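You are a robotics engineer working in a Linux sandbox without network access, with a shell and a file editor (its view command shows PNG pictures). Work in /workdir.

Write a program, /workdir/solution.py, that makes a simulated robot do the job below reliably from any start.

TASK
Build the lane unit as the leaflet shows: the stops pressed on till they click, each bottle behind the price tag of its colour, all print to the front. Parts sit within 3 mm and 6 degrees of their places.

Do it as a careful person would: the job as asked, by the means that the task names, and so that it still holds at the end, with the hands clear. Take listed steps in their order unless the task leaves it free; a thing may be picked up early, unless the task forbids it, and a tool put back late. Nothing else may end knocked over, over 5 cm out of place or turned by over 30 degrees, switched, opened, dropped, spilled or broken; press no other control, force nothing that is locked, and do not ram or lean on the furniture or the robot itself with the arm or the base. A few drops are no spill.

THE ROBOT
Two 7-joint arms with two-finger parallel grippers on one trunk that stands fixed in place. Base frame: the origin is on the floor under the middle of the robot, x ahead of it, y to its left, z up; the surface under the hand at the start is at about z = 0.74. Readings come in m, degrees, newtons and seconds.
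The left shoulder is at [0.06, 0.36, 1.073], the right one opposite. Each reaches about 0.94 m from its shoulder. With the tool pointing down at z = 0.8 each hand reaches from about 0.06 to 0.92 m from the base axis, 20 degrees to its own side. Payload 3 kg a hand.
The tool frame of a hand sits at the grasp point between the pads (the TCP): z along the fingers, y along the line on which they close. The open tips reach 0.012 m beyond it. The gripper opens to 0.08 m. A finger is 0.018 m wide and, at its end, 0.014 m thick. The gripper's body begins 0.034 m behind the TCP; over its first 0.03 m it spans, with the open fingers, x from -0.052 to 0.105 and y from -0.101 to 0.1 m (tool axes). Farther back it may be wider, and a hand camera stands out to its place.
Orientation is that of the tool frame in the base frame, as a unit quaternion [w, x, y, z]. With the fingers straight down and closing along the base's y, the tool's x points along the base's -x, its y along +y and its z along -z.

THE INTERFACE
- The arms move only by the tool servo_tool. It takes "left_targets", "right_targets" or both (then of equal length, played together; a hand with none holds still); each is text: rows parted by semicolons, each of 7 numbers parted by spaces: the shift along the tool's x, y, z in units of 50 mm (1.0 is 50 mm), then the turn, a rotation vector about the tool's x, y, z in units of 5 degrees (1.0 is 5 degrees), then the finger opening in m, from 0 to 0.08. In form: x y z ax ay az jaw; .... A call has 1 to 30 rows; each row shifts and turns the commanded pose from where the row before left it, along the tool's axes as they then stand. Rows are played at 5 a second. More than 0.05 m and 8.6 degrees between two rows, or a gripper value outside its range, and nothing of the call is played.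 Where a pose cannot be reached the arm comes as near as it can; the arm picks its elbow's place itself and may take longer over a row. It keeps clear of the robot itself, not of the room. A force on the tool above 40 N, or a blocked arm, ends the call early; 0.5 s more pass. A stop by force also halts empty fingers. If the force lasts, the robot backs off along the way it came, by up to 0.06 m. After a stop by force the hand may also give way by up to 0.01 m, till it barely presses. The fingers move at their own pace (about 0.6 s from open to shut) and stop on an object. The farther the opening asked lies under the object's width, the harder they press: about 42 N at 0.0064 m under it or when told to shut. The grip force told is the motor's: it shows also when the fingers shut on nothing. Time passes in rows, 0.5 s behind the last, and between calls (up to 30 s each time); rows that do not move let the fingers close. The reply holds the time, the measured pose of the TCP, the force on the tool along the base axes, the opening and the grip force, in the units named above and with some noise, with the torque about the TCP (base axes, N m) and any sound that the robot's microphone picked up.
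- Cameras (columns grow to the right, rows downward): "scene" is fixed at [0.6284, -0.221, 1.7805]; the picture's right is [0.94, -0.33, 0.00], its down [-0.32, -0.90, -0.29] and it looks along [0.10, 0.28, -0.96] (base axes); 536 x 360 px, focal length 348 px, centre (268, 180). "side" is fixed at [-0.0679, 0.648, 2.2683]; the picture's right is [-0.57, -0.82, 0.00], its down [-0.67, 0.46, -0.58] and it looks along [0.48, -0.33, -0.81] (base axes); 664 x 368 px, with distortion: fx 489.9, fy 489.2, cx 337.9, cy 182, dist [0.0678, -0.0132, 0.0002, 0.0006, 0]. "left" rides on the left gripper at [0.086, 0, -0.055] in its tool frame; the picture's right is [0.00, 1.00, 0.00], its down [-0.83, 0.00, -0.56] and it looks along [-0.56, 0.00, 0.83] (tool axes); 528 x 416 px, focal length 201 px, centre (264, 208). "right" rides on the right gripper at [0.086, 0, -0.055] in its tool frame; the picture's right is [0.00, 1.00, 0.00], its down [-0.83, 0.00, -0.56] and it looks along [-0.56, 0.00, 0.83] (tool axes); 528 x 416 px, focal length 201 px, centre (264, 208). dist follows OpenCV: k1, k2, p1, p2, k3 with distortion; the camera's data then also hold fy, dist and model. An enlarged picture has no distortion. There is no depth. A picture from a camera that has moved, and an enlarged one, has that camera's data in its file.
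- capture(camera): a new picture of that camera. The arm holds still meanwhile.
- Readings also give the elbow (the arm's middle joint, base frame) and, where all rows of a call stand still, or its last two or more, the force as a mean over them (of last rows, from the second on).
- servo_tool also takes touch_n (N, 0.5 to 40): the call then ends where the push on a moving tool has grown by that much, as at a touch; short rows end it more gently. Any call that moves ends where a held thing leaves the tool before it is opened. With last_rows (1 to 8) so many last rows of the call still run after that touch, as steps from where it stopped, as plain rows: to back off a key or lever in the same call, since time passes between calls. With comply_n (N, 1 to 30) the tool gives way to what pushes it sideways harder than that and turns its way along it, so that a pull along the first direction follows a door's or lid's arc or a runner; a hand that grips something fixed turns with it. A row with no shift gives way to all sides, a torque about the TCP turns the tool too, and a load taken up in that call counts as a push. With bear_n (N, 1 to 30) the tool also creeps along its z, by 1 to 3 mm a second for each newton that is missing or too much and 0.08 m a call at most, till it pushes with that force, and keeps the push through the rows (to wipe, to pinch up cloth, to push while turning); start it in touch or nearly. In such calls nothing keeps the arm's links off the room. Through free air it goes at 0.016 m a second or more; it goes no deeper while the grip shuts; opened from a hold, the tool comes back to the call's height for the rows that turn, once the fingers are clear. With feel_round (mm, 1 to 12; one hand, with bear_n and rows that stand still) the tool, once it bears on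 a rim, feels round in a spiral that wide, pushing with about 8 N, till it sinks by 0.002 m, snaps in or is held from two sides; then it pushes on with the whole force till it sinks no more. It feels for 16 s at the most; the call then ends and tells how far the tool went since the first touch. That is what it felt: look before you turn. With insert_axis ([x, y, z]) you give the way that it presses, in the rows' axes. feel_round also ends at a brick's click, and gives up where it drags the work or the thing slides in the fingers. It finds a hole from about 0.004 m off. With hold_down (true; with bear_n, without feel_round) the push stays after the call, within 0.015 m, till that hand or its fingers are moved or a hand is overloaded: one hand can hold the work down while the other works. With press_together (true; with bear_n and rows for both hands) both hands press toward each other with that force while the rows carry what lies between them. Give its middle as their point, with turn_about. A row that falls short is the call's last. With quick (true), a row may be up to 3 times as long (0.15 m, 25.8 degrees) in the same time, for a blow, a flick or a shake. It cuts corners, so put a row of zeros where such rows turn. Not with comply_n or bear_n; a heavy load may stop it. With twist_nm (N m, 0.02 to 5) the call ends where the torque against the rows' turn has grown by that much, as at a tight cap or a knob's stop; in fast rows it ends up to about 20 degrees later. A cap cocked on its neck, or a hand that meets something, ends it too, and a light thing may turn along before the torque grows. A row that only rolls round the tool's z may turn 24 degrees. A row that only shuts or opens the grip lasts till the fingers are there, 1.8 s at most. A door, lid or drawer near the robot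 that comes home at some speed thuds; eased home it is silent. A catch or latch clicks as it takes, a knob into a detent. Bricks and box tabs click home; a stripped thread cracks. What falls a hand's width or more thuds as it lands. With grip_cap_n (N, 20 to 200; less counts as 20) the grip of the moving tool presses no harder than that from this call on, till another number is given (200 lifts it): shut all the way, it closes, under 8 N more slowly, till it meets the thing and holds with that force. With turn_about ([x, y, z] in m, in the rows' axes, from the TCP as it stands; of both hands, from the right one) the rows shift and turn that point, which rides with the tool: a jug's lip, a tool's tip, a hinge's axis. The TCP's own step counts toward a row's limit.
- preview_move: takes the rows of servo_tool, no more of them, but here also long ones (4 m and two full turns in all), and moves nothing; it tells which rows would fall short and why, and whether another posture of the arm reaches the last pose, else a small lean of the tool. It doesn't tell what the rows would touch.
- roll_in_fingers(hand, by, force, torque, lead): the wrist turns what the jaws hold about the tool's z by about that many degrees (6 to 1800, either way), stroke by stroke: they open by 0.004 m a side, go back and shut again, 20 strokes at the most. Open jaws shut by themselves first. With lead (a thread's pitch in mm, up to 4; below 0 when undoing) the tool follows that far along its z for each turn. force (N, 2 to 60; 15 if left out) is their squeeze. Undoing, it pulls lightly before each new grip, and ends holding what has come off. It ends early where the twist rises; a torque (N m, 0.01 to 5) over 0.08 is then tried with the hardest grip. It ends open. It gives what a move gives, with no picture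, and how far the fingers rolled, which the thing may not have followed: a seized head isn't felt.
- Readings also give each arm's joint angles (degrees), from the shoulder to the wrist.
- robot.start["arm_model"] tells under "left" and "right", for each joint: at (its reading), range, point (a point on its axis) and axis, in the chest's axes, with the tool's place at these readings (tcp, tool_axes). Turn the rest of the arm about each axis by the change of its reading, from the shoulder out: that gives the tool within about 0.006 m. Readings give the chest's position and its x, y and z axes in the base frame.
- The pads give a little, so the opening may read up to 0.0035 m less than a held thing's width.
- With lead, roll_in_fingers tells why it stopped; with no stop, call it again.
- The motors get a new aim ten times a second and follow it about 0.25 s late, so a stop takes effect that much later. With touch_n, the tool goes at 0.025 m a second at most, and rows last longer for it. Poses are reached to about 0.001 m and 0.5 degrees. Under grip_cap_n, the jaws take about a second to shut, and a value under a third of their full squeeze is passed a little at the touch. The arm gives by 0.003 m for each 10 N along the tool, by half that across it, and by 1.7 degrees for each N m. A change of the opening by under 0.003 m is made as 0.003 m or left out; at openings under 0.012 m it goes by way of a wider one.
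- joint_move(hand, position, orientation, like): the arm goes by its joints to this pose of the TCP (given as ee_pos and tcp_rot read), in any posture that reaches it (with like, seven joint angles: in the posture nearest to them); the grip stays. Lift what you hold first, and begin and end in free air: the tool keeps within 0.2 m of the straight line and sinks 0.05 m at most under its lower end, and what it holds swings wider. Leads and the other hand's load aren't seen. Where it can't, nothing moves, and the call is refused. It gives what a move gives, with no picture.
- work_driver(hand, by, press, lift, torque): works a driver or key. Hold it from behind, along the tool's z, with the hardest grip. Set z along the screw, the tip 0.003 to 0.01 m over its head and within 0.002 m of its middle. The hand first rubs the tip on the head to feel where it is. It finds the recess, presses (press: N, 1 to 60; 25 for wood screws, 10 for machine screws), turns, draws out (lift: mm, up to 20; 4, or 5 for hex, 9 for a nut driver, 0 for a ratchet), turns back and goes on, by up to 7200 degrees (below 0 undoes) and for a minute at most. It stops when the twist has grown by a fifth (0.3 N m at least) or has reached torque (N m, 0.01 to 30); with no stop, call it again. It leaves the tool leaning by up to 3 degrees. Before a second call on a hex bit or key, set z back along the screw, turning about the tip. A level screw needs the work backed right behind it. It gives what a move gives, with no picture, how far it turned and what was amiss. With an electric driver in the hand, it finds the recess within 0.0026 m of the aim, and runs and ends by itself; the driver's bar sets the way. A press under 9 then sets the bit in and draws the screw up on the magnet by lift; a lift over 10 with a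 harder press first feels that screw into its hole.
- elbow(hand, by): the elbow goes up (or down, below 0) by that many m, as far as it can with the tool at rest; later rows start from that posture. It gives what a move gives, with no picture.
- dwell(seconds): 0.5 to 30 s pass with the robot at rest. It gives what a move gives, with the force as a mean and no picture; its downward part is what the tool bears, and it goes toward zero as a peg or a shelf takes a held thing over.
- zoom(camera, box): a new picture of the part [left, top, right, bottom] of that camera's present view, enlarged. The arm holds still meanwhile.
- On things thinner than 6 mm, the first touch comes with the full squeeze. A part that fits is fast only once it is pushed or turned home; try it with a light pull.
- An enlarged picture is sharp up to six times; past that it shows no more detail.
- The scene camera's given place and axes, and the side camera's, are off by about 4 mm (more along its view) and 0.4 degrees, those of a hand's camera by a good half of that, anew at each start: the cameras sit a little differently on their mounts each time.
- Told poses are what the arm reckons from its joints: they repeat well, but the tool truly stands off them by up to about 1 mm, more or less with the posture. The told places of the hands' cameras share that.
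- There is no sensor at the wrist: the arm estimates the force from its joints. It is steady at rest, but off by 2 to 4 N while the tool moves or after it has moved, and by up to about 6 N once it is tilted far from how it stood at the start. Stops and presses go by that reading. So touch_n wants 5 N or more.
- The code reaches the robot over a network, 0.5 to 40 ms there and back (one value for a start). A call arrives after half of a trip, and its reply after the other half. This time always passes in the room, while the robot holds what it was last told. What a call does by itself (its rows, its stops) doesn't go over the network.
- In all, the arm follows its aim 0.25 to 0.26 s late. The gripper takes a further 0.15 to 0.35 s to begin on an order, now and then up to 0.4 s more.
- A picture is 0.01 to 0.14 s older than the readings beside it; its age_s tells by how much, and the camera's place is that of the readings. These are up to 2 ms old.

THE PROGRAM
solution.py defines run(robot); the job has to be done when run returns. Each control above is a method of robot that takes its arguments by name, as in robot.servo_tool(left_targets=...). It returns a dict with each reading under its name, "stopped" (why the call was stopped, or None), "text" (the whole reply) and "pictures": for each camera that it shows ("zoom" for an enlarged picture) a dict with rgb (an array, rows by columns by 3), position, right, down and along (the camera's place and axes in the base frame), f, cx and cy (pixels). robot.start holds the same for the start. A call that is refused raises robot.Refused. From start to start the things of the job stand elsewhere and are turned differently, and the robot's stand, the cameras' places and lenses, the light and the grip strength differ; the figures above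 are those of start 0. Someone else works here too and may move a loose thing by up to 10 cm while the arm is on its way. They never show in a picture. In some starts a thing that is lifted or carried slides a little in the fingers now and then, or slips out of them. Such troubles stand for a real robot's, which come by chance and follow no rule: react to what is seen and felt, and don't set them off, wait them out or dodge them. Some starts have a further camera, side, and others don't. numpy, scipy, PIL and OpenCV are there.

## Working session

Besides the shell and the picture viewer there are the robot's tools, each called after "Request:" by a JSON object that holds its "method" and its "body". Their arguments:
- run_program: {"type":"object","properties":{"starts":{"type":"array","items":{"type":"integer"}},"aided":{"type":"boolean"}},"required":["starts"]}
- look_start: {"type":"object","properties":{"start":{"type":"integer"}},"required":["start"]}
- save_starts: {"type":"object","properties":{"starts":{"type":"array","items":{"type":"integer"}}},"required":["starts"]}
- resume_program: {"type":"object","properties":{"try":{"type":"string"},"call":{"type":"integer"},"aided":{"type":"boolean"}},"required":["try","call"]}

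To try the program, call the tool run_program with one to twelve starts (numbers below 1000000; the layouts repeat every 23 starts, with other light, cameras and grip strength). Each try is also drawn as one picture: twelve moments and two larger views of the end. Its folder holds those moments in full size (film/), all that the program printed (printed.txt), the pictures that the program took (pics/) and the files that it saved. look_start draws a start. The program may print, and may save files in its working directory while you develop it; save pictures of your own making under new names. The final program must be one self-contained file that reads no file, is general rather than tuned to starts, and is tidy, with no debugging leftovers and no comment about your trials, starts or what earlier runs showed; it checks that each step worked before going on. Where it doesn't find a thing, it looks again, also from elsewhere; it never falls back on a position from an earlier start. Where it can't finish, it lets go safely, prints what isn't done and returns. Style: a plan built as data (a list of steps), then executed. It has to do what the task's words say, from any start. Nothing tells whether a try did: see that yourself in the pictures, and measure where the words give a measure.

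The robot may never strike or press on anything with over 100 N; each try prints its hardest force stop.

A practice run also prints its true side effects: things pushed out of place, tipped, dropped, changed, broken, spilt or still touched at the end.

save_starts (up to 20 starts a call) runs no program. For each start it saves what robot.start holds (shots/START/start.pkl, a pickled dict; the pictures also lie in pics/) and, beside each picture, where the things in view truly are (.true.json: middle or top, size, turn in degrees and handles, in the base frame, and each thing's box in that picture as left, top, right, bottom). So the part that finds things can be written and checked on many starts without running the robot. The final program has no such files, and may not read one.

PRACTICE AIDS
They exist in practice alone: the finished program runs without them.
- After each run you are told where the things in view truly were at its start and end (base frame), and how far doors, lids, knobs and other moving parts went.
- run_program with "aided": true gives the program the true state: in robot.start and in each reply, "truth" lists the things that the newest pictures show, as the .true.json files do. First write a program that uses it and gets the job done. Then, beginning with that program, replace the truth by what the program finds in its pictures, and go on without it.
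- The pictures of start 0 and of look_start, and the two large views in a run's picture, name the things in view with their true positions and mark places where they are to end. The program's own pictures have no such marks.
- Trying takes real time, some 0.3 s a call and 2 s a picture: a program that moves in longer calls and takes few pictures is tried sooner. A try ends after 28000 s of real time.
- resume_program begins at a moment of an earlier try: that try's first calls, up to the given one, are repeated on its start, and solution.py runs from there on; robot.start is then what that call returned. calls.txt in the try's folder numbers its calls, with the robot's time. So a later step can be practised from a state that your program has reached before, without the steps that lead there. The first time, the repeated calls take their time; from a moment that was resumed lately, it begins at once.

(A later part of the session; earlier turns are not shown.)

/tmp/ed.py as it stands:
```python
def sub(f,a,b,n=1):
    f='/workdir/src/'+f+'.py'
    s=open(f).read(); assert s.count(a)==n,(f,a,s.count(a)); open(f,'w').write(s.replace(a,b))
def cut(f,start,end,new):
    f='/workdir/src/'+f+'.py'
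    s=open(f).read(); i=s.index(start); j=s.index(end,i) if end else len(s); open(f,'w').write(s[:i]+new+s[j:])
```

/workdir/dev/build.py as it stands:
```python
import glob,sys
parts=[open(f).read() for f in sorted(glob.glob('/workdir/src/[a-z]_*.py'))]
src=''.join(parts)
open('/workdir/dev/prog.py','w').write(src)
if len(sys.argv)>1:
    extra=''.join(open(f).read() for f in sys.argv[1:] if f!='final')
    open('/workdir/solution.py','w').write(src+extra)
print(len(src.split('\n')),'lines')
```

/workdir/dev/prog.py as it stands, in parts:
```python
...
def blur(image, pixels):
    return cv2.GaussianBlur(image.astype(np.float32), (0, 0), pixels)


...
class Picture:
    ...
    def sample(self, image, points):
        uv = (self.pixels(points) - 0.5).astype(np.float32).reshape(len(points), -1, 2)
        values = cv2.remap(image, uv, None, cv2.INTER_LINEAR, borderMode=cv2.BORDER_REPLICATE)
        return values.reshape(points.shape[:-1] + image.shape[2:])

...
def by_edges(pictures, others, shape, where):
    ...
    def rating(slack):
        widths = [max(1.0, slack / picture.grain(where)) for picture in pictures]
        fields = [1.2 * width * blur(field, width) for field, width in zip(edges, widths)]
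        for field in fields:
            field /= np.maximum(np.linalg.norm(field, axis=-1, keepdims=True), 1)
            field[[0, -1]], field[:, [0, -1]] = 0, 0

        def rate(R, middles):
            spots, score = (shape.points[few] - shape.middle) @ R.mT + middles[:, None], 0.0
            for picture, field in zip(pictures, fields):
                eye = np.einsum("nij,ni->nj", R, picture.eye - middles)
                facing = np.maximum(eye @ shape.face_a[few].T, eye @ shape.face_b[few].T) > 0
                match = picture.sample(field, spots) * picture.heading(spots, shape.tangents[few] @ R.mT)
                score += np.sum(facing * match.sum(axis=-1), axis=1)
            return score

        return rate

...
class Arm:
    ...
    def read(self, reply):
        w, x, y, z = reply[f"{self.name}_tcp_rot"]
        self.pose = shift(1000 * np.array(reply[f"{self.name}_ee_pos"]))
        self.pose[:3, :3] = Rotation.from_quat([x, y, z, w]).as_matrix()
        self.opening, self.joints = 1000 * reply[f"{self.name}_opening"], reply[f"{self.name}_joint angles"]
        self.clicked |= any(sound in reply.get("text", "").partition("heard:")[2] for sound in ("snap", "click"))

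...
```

```bash
cd /workdir; cat src/f_plan.py
```

```text
# ---------------------------------------------------------------- grasps and ways

DETOUR, HANDOVER = 25.0, 45.0        # prices of taking a part anew from the table, or from the other hand


@dataclass(eq=False)
class Grasp:
    pose: np.ndarray         # of the tool, in the part's frame
    width: float
    price: float = 0.0
    shallow: bool = False    # only the finger tips reach the part


@lru_cache(maxsize=None)
def grasps_of(kind):
    found = []
    for grip in kind.grips:
        leans = range(-180, 180, 15) if grip.spare else range(-120, 121, 5)
        for (rank, point), lean, flip in product(enumerate(grip.points), leans, (0, 180)):
            pose = shift(point) @ turn(grip.axis, lean) @ turn(np.cross(Y, grip.axis), 90) @ turn(Z, flip) @ DOWN
            pose = pose @ shift(0, 0, -grip.depth)
            if clearance(hand_shape(grip.width + 6), pose, [(kind.shape, np.eye(4))], 3) > 2.5:
                found.append(Grasp(pose, grip.width, 0.6 * rank + 10 * grip.spare + grip.depth, grip.depth > 8))
    return found


def approach(tool):
    """The side from which the fingers come to a grasp: from above, if the pads allow it."""
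    across = tool[:3, 1]
    return unit(Z - across[2] * across) if abs(across[2]) < 0.7 else -tool[:3, 2]


@dataclass(eq=False)
class Stand:
    """A part's pose where it is taken or let go."""
    pose: np.ndarray
    spare: tuple = (16,)     # by how much the jaws may be wider than the part there; the best first
    price: float = 0.0
    askew: float = 0.0       # of the pads against the part, about its y
    rooms: dict = field(default_factory=dict)

    def tool(self, grasp_poses):
        tools = self.pose @ grasp_poses
        tools[..., :3, :3] = turn(self.pose[:3, 1], self.askew)[:3, :3] @ tools[..., :3, :3]
        return tools


@dataclass(eq=False)
class Move:
    price: float
    arm: Arm
    grasp: Grasp
    start: Stand             # None for a part that is held already
    end: Stand
    final: bool = False      # whether the end is the part's place on the base
    passed: Grasp = None     # with which the other hand takes the part over at the end

    def __lt__(self, other):
        return self.price < other.price


def hands_part(kind, first, second, least):
    """Whether each of two hands can come to its grasp of a part, and leave it, while the other holds on."""
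    for (moving, still), back in product(((first, second), (second, first)), (0, 20, 45)):
        hand, pose = hand_shape(moving.width + 14), moving.pose @ shift(0, 0, -back)
        if (clearance(hand, pose, [(hand_shape(still.width), still.pose)], least) < least
                or (back or moving is second) and clearance(hand, pose, [(kind.shape, np.eye(4))], 3) < 2):
            return False
    return True


class Planner:
    def __init__(self, scene, arms):
        self.scene, self.arms = scene, arms
        self.spurned = []        # parts, arms and grasps that have not worked together
        self.random = np.random.default_rng(0)

    def room(self, thing, stand, grasp):
        """A price for the tightness of a grasp and of the way to it, and the jaws' opening for it."""
        if grasp not in stand.rooms:
            others, tool, best = self.scene.known(thing), stand.tool(grasp.pose), (np.inf, 0)
            fixed, loose = (bodies(other for other in others if other.loose == wanted) for wanted in (False, True))
            poses = [shift(back * approach(tool)) @ tool for back in (0, 12, 30, 60)]
            shut = clearance(hand_shape(grasp.width), tool, fixed, 6)
            for rank, spare in enumerate(stand.spare):
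                opening, least = round(max(grasp.width + spare, 12)), shut
                for pose, (obstacles, doubt) in product(poses, ((fixed, 0), (loose, 3))):
                    if least > 1.2:
                        least = min(least, clearance(hand_shape(opening), pose, obstacles, least + doubt) - doubt)
                if least > 1.2 and all(clearance(hand_shape(opening), pose, [(thing.shape, stand.pose)], 1) > 0
                                       for pose in poses[1:]):
                    best = min(best, (rank + 0.4 * (6 - least) ** 2, opening))
                if least > 5 or least < -8:
                    break
            stand.rooms[grasp] = best
        return stand.rooms[grasp]

    def grounded(self, arm, tools):
        """At which tool poses the hand or wrist would touch the table; in front of it they may be under its top."""
        corners = hand_shape(40).corners @ tools[:, :3, :3].mT + tools[:, None, :3, 3]
        lowest = np.minimum(corners[..., 2].min(axis=1), arm.wrist(tools)[:, 2] - 80)
        return (lowest < TABLE + 1.2) & (corners[..., 0].max(axis=1) > self.scene.top[0, 0] - 14)

    def moves(self, thing, ends, starts=(None,), arms=None, grasps=None, once=True):
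        """The ways to take a part from one of the starts to one of the ends with one grasp; the cheapest first."""
        grasps = grasps or grasps_of(thing.kind)
        poses, queue, used = np.array([g.pose for g in grasps]), [], set()
        for arm, start, end in product(arms or self.arms, starts, ends):
            prices = np.array([g.price for g in grasps])
            for failed in (grasp.pose for *pair, grasp in self.spurned if pair == [thing, arm]):
                prices += 25 * np.exp(-4 * np.sum((poses - failed)[:, :3, :3] ** 2, axis=(1, 2)))
            for stand in filter(None, (start, end)):
                tools = stand.tool(poses)
                prices += stand.price + (arm.strain(tools) + arm.strain(raised(tools, 40))) / 2
                prices += max(0, -arm.side * stand.pose[1, 3]) / 25
                prices[self.grounded(arm, tools)] = np.inf
            queue += [(Move(prices[k], arm, grasps[k], start, end), False) for k in np.flatnonzero(prices < np.inf)]
        heapq.heapify(queue)
        while queue:
            move, priced = heapq.heappop(queue)
            if once and (move.arm, move.grasp) in used:
                continue
            if priced:
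                used.add((move.arm, move.grasp))
                yield move
                continue
            for stand in sorted(filter(None, (move.start, move.end)), key=lambda stand: -len(stand.rooms)):
                move.price += self.room(thing, stand, move.grasp)[0] if move.price < np.inf else 0
            if move.price < np.inf:
                heapq.heappush(queue, (move, True))

    def source(self, thing):
        """Where a part's next move begins.

        The jaws may set a plate upright that leans in a slot, and may meet the board askew, as its rack is far off.
        """
        for arm in self.arms:
            if arm.load is thing:
                return dict(arms=[arm], grasps=[Grasp(inv(arm.grip), arm.width)])
        starts, upright = [Stand(thing.pose, (20, 12, 7))], levelled(thing.pose)
        if thing.kind.rack and upright[2, 2] > 0.9 and 1.5 < angle(thing.pose, upright) < 9:
            starts[0].price = 15
            for price, pivot in ((0, 0 * Z), (8, thing.shape.middle)):
                pose = levelled(thing.pose @ shift(pivot)) @ shift(-pivot)
                sway = 2 * np.linalg.norm(apply(pose - thing.pose, thing.shape.corners), axis=1).max()
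                starts.append(Stand(pose, (sway + 14, sway + 4), price))
        elif thing.kind is BOARD:
            starts += [Stand(thing.pose, (20,), 1.5 * abs(slant), slant) for slant in (-4, -2, 2, 4)]
        return dict(starts=starts)

    def direct(self, thing, goal, source=None):
        move = next(self.moves(thing, [goal], **(source or self.source(thing))), None)
        if move:
            move.final = True
        return move

    def clear_places(self, thing, rest=np.eye(4)):
        """For clear places on the table near the robot, the poses that a part could take there in this attitude."""
        others, shape = self.scene.obstacles(thing), thing.shape
        spots = grid(400, 40) + [620, 0, TABLE]
        prices = np.linalg.norm(spots - thing.middle, axis=1) + 2 * np.abs(spots[:, 0] - 620)
        for spot in spots[np.argsort(prices)[:150]]:
            poses = [on_table(shape, shift(spot) @ turn(Z, yaw) @ rest @ shift(-shape.middle))
                     for yaw in range(-180, 180, 20)]
            poses = [pose for pose in poses if self.scene.margin(apply(pose, shape.corners)).min() > 35
                     and clearance(shape, pose, others, 26) > 25]
            if poses:
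                yield poses

    def by_table(self, thing, goal, source, bound):
        """The cheapest move that stands a part on the table so that a new grasp takes it to the goal."""
        best, tips = None, (0, -8, -15) if thing.kind is STOP and thing.pose[2, 2] < 0.9 else (0,)
        for count, poses in enumerate(islice(self.clear_places(thing), 8)):
            for pose in poses if count < 2 or bound == np.inf else ():
                stands = [Stand(pose @ turn_about(thing.shape.low[0] * X, tip * Y), price=-tip / 4) for tip in tips]
                move = next(self.moves(thing, stands, **source), None)
                if move and move.price + DETOUR < bound:
                    onward = self.direct(thing, goal, dict(starts=[Stand(pose, (20, 12))]))
                    move.price += DETOUR + (onward.price if onward else np.inf)
                    if move.price < bound:
                        best, bound = move, move.price
        return best

    def by_hand(self, thing, ends, source, bound=np.inf, keep=None):
        """The cheapest move that passes a part to the other hand for one of the ends, with a later grasp kept free."""
        best, pairs = None, []
        for arm in source.get("arms", self.arms):
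            gives = list(islice(self.moves(thing, [None], **source | dict(arms=[arm])), 30))
            takes = self.moves(thing, ends, arms=[arm.other], grasps=grasps_of(thing.kind)[::3]) if gives else ()
            takes = (take for take in takes if not keep or hands_part(thing.kind, take.grasp, keep, 12))
            pairs += product(gives, islice(takes, 80))
        for give, take in sorted(pairs, key=lambda pair: pair[0].price + pair[1].price)[:2000]:
            price = give.price + take.price + HANDOVER
            if price + 10 < bound and hands_part(thing.kind, give.grasp, take.grasp, 7):
                strain, pose = self.meeting(thing, give, take)
                if price + strain < bound:
                    bound = price + strain
                    best = Move(bound, give.arm, give.grasp, give.start, Stand(pose), passed=take.grasp)
        return best

    def meeting(self, thing, give, take):
        """A price, and the part's pose in the air where two hands can both hold it."""
        spins = self.random.normal(size=(2000, 4))
        spins[:200, :2] = 0
        poses = np.tile(np.eye(4), (len(spins), 1, 1))
        poses[:, :3, :3] = Rotation.from_quat(spins).as_matrix()
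        poses[:, :3, 3] = self.random.uniform([610, -100, TABLE + 110], [660, 100, TABLE + 230], (len(spins), 3))
        poses = poses @ shift(-thing.shape.middle)
        prices, spread = (1 - poses[:, 2, 2]) * thing.shape.extent / 5, 0.0
        for move, back in product((give, take), (0, 90)):
            tools = poses @ move.grasp.pose @ shift(0, 0, -back)
            prices += move.arm.strain(tools) / 2
            spread += move.arm.side * move.arm.wrist(tools)[:, 1] / 2
        prices += np.maximum(380 - spread, 0) / 15
        obstacles = self.scene.obstacles(thing)
        for k in np.argsort(prices)[:12]:
            held = [(hand_shape(move.grasp.width), poses[k] @ move.grasp.pose) for move in (give, take)]
            if spread[k] > 200 and all(gap(*body, obstacles, 40) > 35 for body in [(thing.shape, poses[k]), *held]):
                return prices[k], poses[k]
        return np.inf, None

    def anywhere(self, thing, source):
        """A move to a clear place of the table, with the part upright if that can be; the board is laid down."""
        first = next(self.moves(thing, [None], **source), None)
        if first is None:
            return None
        as_held = levelled(DOWN @ inv(first.grasp.pose))
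        best = turn(X, 50) @ as_held if thing.kind is BOARD else np.eye(4)
        for rest, height in ((best, 0), (as_held, 4), (as_held, 10), (as_held, 18)):
            for poses in islice(self.clear_places(thing, shift(-rest[:3, 3]) @ rest), 8):
                move = next(self.moves(thing, [Stand(raised(pose, height)) for pose in poses], **source), None)
                if move:
                    return move
        return None

    def brink(self, thing):
        """Where a part that is too wide for the jaws goes next on a clear run out over the table's front edge."""
        flat, others = raised(laid_flat(thing.shape, thing.pose), 1), self.scene.obstacles(thing)
        run = np.linspace(0, self.scene.top[0, 0] + 27 - thing.middle[0], 12)
        for aside in sorted(range(-600, 601, 15), key=abs):
            poses = [shift(ahead, aside, 0) @ flat for ahead in run]
            if all(clearance(thing.shape, pose, others, 12) > 8 for pose in poses):
                return shift(0 if abs(aside) > 15 else run[-1], aside, 0)[:3, 3]
        return run[-1] * X

    def drag_ends(self, thing):
        """Where a part could be drawn to, priced by what it may catch on and by how well it lies there."""
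        shape, others, ends = thing.shape, self.scene.obstacles(thing), []
        aim, inset = (self.brink(thing), 22) if thing.kind is BOARD else (None, 40 + shape.extent / 2)
        ways = [apply(turn(Z, heading), 120 * X) for heading in range(0, 360, 20)]
        for way in ways if aim is None else [aim, *ways]:
            snag = 0.0
            for offset in np.outer(np.arange(1, 9) / 8, way):
                pose, where = shift(offset) @ thing.pose, thing.middle + offset
                snag = max(snag, -clearance(shape, raised(pose, 1.5), others, 0))
                if aim is None:
                    corners = apply(raised(laid_flat(shape, pose), 25), shape.corners)
                    price = sum(70 - other.nearest(apply(inv(at), corners), 70) for other, at in others) / 8
                else:
                    price = np.linalg.norm(aim - offset) / 4
                far = min(np.linalg.norm(where + 25 * Z - arm.shoulder) for arm in self.arms)
                price += 25 * snag + max(0, far - 850) / 2 + np.linalg.norm(offset) / 30
                if np.linalg.norm(offset) > 20 and self.scene.margin(where) > inset:
                    ends.append(Stand(pose, (0,), price))
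        return sorted(ends, key=lambda end: end.price)[:40]

    def drag(self, thing):
        """A move in which the finger tips bear on a part that no grasp fits, and draw it to where one does."""
        shape, up, others, touches = thing.shape, thing.pose[2, :3], self.scene.obstacles(thing), []
        (points, normals), half = shape.skin, shape.high - shape.middle
        inner = (half - np.abs(points - shape.middle) > 0.7 * np.minimum(half, 12)) | (np.abs(up) > 0.6)
        tops = apply(thing.pose, points[(normals @ up > 0.5) & inner.all(axis=1)])
        while len(tops):
            prices = np.linalg.norm((tops - thing.middle)[:, :2], axis=1) / 8 - (tops - thing.middle)[:, 2] / 2
            top = tops[prices.argmin()]
            touches += [Grasp(inv(thing.pose) @ shift(top) @ turn(Z, yaw) @ turn(Y, lean) @ DOWN
                              @ shift(9 * np.sign(lean), 0, -12), 0, prices.min())
                        for yaw, lean in product(range(0, 360, 15), (0, -25, 25, 50))]
            tops = tops[np.linalg.norm(tops - top, axis=1) > shape.extent / (3 if thing.kind is BOARD else 6)]
        moves = self.moves(thing, self.drag_ends(thing), [Stand(thing.pose, (0,))], grasps=touches, once=False)
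        for move in islice(moves, 200):
            course = along([stand.tool(move.grasp.pose) for stand in (move.start, move.end)], 10, 5)
            if all(gap(hand_shape(12), pose, others) > 2 and self.scene.margin(pose[:3, 3]) > 15 for pose in course):
                return move
        return None

    def route(self, thing, goal):
        """The next move on a part's way to its goal; where no grasp suits both ends, the part is taken anew."""
        source = self.source(thing)
        best = self.direct(thing, goal, source)
        if best and best.price < DETOUR + 15 or "starts" in source and in_place(thing, goal.pose, SLOT_LEAN):
            return best
        if not any(self.moves(thing, [None], **source)):
            return self.drag(thing) if "starts" in source else None
        if thing.kind is not BOARD:
            best = self.by_table(thing, goal, source, best.price if best else np.inf) or best
        best = self.by_hand(thing, [goal], source, best.price if best else np.inf) or best
        if best:
            return best
        if thing.kind is BOARD:
            last = next(self.moves(thing, [goal]), None)
            return last and self.by_hand(thing, [None], source, keep=last.grasp)
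        upright = [Stand(pose) for pose in next(self.clear_places(thing), ())]
        return self.by_hand(thing, upright, source) or self.anywhere(thing, source)

    @staticmethod
    def aloft(arm, pose, height):
        """The pose at another height, drawn in as far as the arm's reach demands."""
        pose = raised(pose, height - pose[2, 3])
        poses = np.array([shift(k * unit((arm.shoulder - pose[:3, 3]) * [1, 1, 0])) @ pose for k in range(0, 200, 2)])
        return poses[np.argmax(arm.stretch(poses) < REACH)]

    def leeway(self, arm, pose, obstacles):
        """How clear hand, wrist and load are of the obstacles, and how far the load is from the table's edge."""
        wrist = arm.wrist(pose)
        least = gap(hand_shape(max(arm.jaw, round(arm.opening))), pose, obstacles)
        least = min(least, *(shape.nearest(apply(inv(at), wrist[None]), 80) - 60 for shape, at in obstacles))
        if not arm.load:
            return np.array([least, 15])
        held = pose @ arm.grip
        return np.array([gap(arm.load.shape, held, obstacles, least + 10) - 10,
                         self.scene.margin(apply(held, arm.load.shape.middle)) - 25])

    @staticmethod
    def courses(arm, goal):
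        """Groups of courses to the goal, the better first: straight or swerving, then by way of an upright tool."""
        start, across = arm.pose, unit(np.cross(Z, (goal - arm.pose)[:3, 3]))

        def upright(part):
            where = between(start, goal, part)[:3, 3]
            twist = np.interp(part, (0, 1), [arm.wrist_angles(end)[2] for end in (start, goal)])
            heading = np.degrees(np.arctan2(*(where - arm.shoulder)[1::-1]))
            return shift(where) @ turn(Z, heading + arm.side * twist) @ DOWN

        swerves = [[shift(swerve * across) @ between(start, goal, part) for part in (0.15, 0.85)]
                   for swerve in (-70, 70, -140, 140) if arm.load and distance(start, goal) > 100]
        for group in ([[], *swerves], [[upright(0.5)]], [[shift(-90 * X) @ upright(0.5)]],
                      [[upright(part) for part in (0.1, 0.5, 0.9)]]):
            yield [[start, *along([start, *via, goal], 38, 15)] for via in group]

    def skim(self, arm, course, floor, clear):
        """A path along the course that is as low as it can be, with slopes over what is in the way."""
        heights = []
        for pose in course:
            levels = floor + np.arange(0, 300, 15)
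            heights.append(next((level for level in levels if clear(self.aloft(arm, pose, level))), None))
            if heights[-1] is None:
                return None
        steps = np.abs(np.subtract.outer(*[np.arange(len(course))] * 2))
        heights = np.max(heights - 30 * np.maximum(steps - 1, 0), axis=1)
        return [*(self.aloft(arm, pose, height) for pose, height in zip(course, heights)), course[-1]]

    def hazard(self, arm, path):
        """A price for carrying the load along a path: high up, or near the table's edge."""
        corners = [apply(pose @ arm.grip, arm.load.shape.corners) for pose in path] if arm.load else ()
        return sum((c[:, 2].min() - TABLE) * (1 + (90 / max(self.scene.margin(c.mean(0)), 20)) ** 2) for c in corners)

    def way(self, arm, goal):
        """Tool poses that lead to the goal clear of everything on the table."""
        start, obstacles = arm.pose, self.scene.obstacles(arm.load) + [arm.other.hand]
        if clearance(hand_shape(arm.jaw), goal, [arm.other.hand], 30) < (5 if arm.other.load else 30):
            raise Blocked("the other hand is in the way")
        tight = [(self.leeway(arm, end, obstacles) - 1, end) for end in (start, goal)]

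        def clear(pose):
            needs = [least + [max(0, np.linalg.norm((pose - end)[:2, 3]) - 30) / 10, -5] for least, end in tight]
            return (arm.stretch(pose) < REACH + 4
                    and np.all(self.leeway(arm, pose, obstacles) >= np.min([(15, 15), *needs], axis=0)))

        low, high = sorted([start[2, 3], goal[2, 3]])
        for group, floor in product(self.courses(arm, goal), (low if arm.load else high, high + 60, high + 150)):
            paths = filter(None, (self.skim(arm, course, floor, clear) for course in group))
            for path in sorted(paths, key=lambda path: self.hazard(arm, path)):
                if all(map(clear, along([start, *path], 15, 8))) and arm.can_follow(path):
                    return path
        raise Blocked(f"the {arm.name} hand has no clear way")

    def post(self, arm, target, tool, opening):
        """A pose from which an arm watches the other one at work on the target, well clear of it."""
        working = [(hand_shape(opening), raised(tool, height)) for height in (0, 60, 120)]
        obstacles = working + self.scene.obstacles(arm.other.load)
        best = (-np.inf, arm.aside)
        for azimuth, reach, elevation in product((55, 40, 70, 25), (380, 450, 520), (40, 30)):
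            pose = viewing(target, -arm.side * azimuth, elevation, reach)
            least = gap(hand_shape(80), pose, obstacles, 70)
            if arm.strain(pose) < np.inf and least > 40:
                eye = apply(inv(tool), apply(pose, MOUNT[:3, 3]))
                hidden = hand_shape(opening).hides(eye, apply(inv(tool), target + grid(40, 20))).any(axis=1).mean()
                merit = least - abs(azimuth - 55) / 2 - reach / 10 + elevation / 2 - 60 * hidden
                best = max(best, (merit, pose), key=lambda item: item[0])
        return best[1]

    def lookout(self, target, azimuth):
        """The free arm, and its pose, that sees a place best from this side; None if neither can."""
        obstacles, best = self.scene.obstacles(), (np.inf, None)
        for arm, elevation, reach in product(self.arms, (55, 70, 40), (280, 360, 450)):
            pose = viewing(target, azimuth, elevation, reach)
            price = arm.strain(pose) + reach / 40 + abs(elevation - 55) / 5 + max(0, -arm.side * pose[1, 3]) / 25
            if price < best[0] and not arm.load and gap(hand_shape(80), pose, obstacles, 60) > 50:
                best = (price, (arm, pose))
        return best[1]
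```

```bash
cd /workdir; python3 - <<'E'
exec(open('/tmp/ed.py').read())
sub('c_vision','''        fields = [1.2 * width * blur(field, width) for field, width in zip(edges, widths)]
        for field in fields:
            field /= np.maximum(np.linalg.norm(field, axis=-1, keepdims=True), 1)
            field[[0, -1]], field[:, [0, -1]] = 0, 0
''','''        images = [1.2 * width * blur(image, width) for image, width in zip(edges, widths)]
        for image in images:
            image /= np.maximum(np.linalg.norm(image, axis=-1, keepdims=True), 1)
            image[[0, -1]], image[:, [0, -1]] = 0, 0
''')
sub('c_vision','for picture, field in zip(pictures, fields):','for picture, image in zip(pictures, images):')
sub('c_vision','picture.sample(field, spots)','picture.sample(image, spots)')
E
python3 dev/build.py dev/hooks.py; cp -r src dev/src_c4; python3 - <<'E'
import ast,re,collections
s=open('/workdir/dev/prog.py').read(); t=ast.parse(s)
words=collections.Counter()
for n in ast.walk(t):
    if isinstance(n,ast.Name) and isinstance(n.ctx,ast.Load): words[n.id]+=1
    if isinstance(n,ast.Attribute) and isinstance(n.ctx,ast.Load): words[n.attr]+=1
defs=set()
for n in ast.walk(t):
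    if isinstance(n,(ast.FunctionDef,ast.ClassDef)): defs.add(n.name)
    if isinstance(n,ast.alias): defs.add(n.asname or n.name)
    if isinstance(n,ast.Name) and isinstance(n.ctx,ast.Store): defs.add(n.id)
    if isinstance(n,ast.Attribute) and isinstance(n.ctx,ast.Store): defs.add(n.attr)
    if isinstance(n,ast.FunctionDef):
        used={m.id for m in ast.walk(n) if isinstance(m,ast.Name) and isinstance(m.ctx,ast.Load)}
        un=[a.arg for a in n.args.args if a.arg not in used]+[m.id for m in ast.walk(n) if isinstance(m,ast.Name) and isinstance(m.ctx,ast.Store) and m.id not in used and m.id!='_']
        if un: print(n.name,un)
print([d for d in defs if not words[d]])
E
```

```text
2165 lines
close_on ['self']
['__init__', '_', '__lt__']
```

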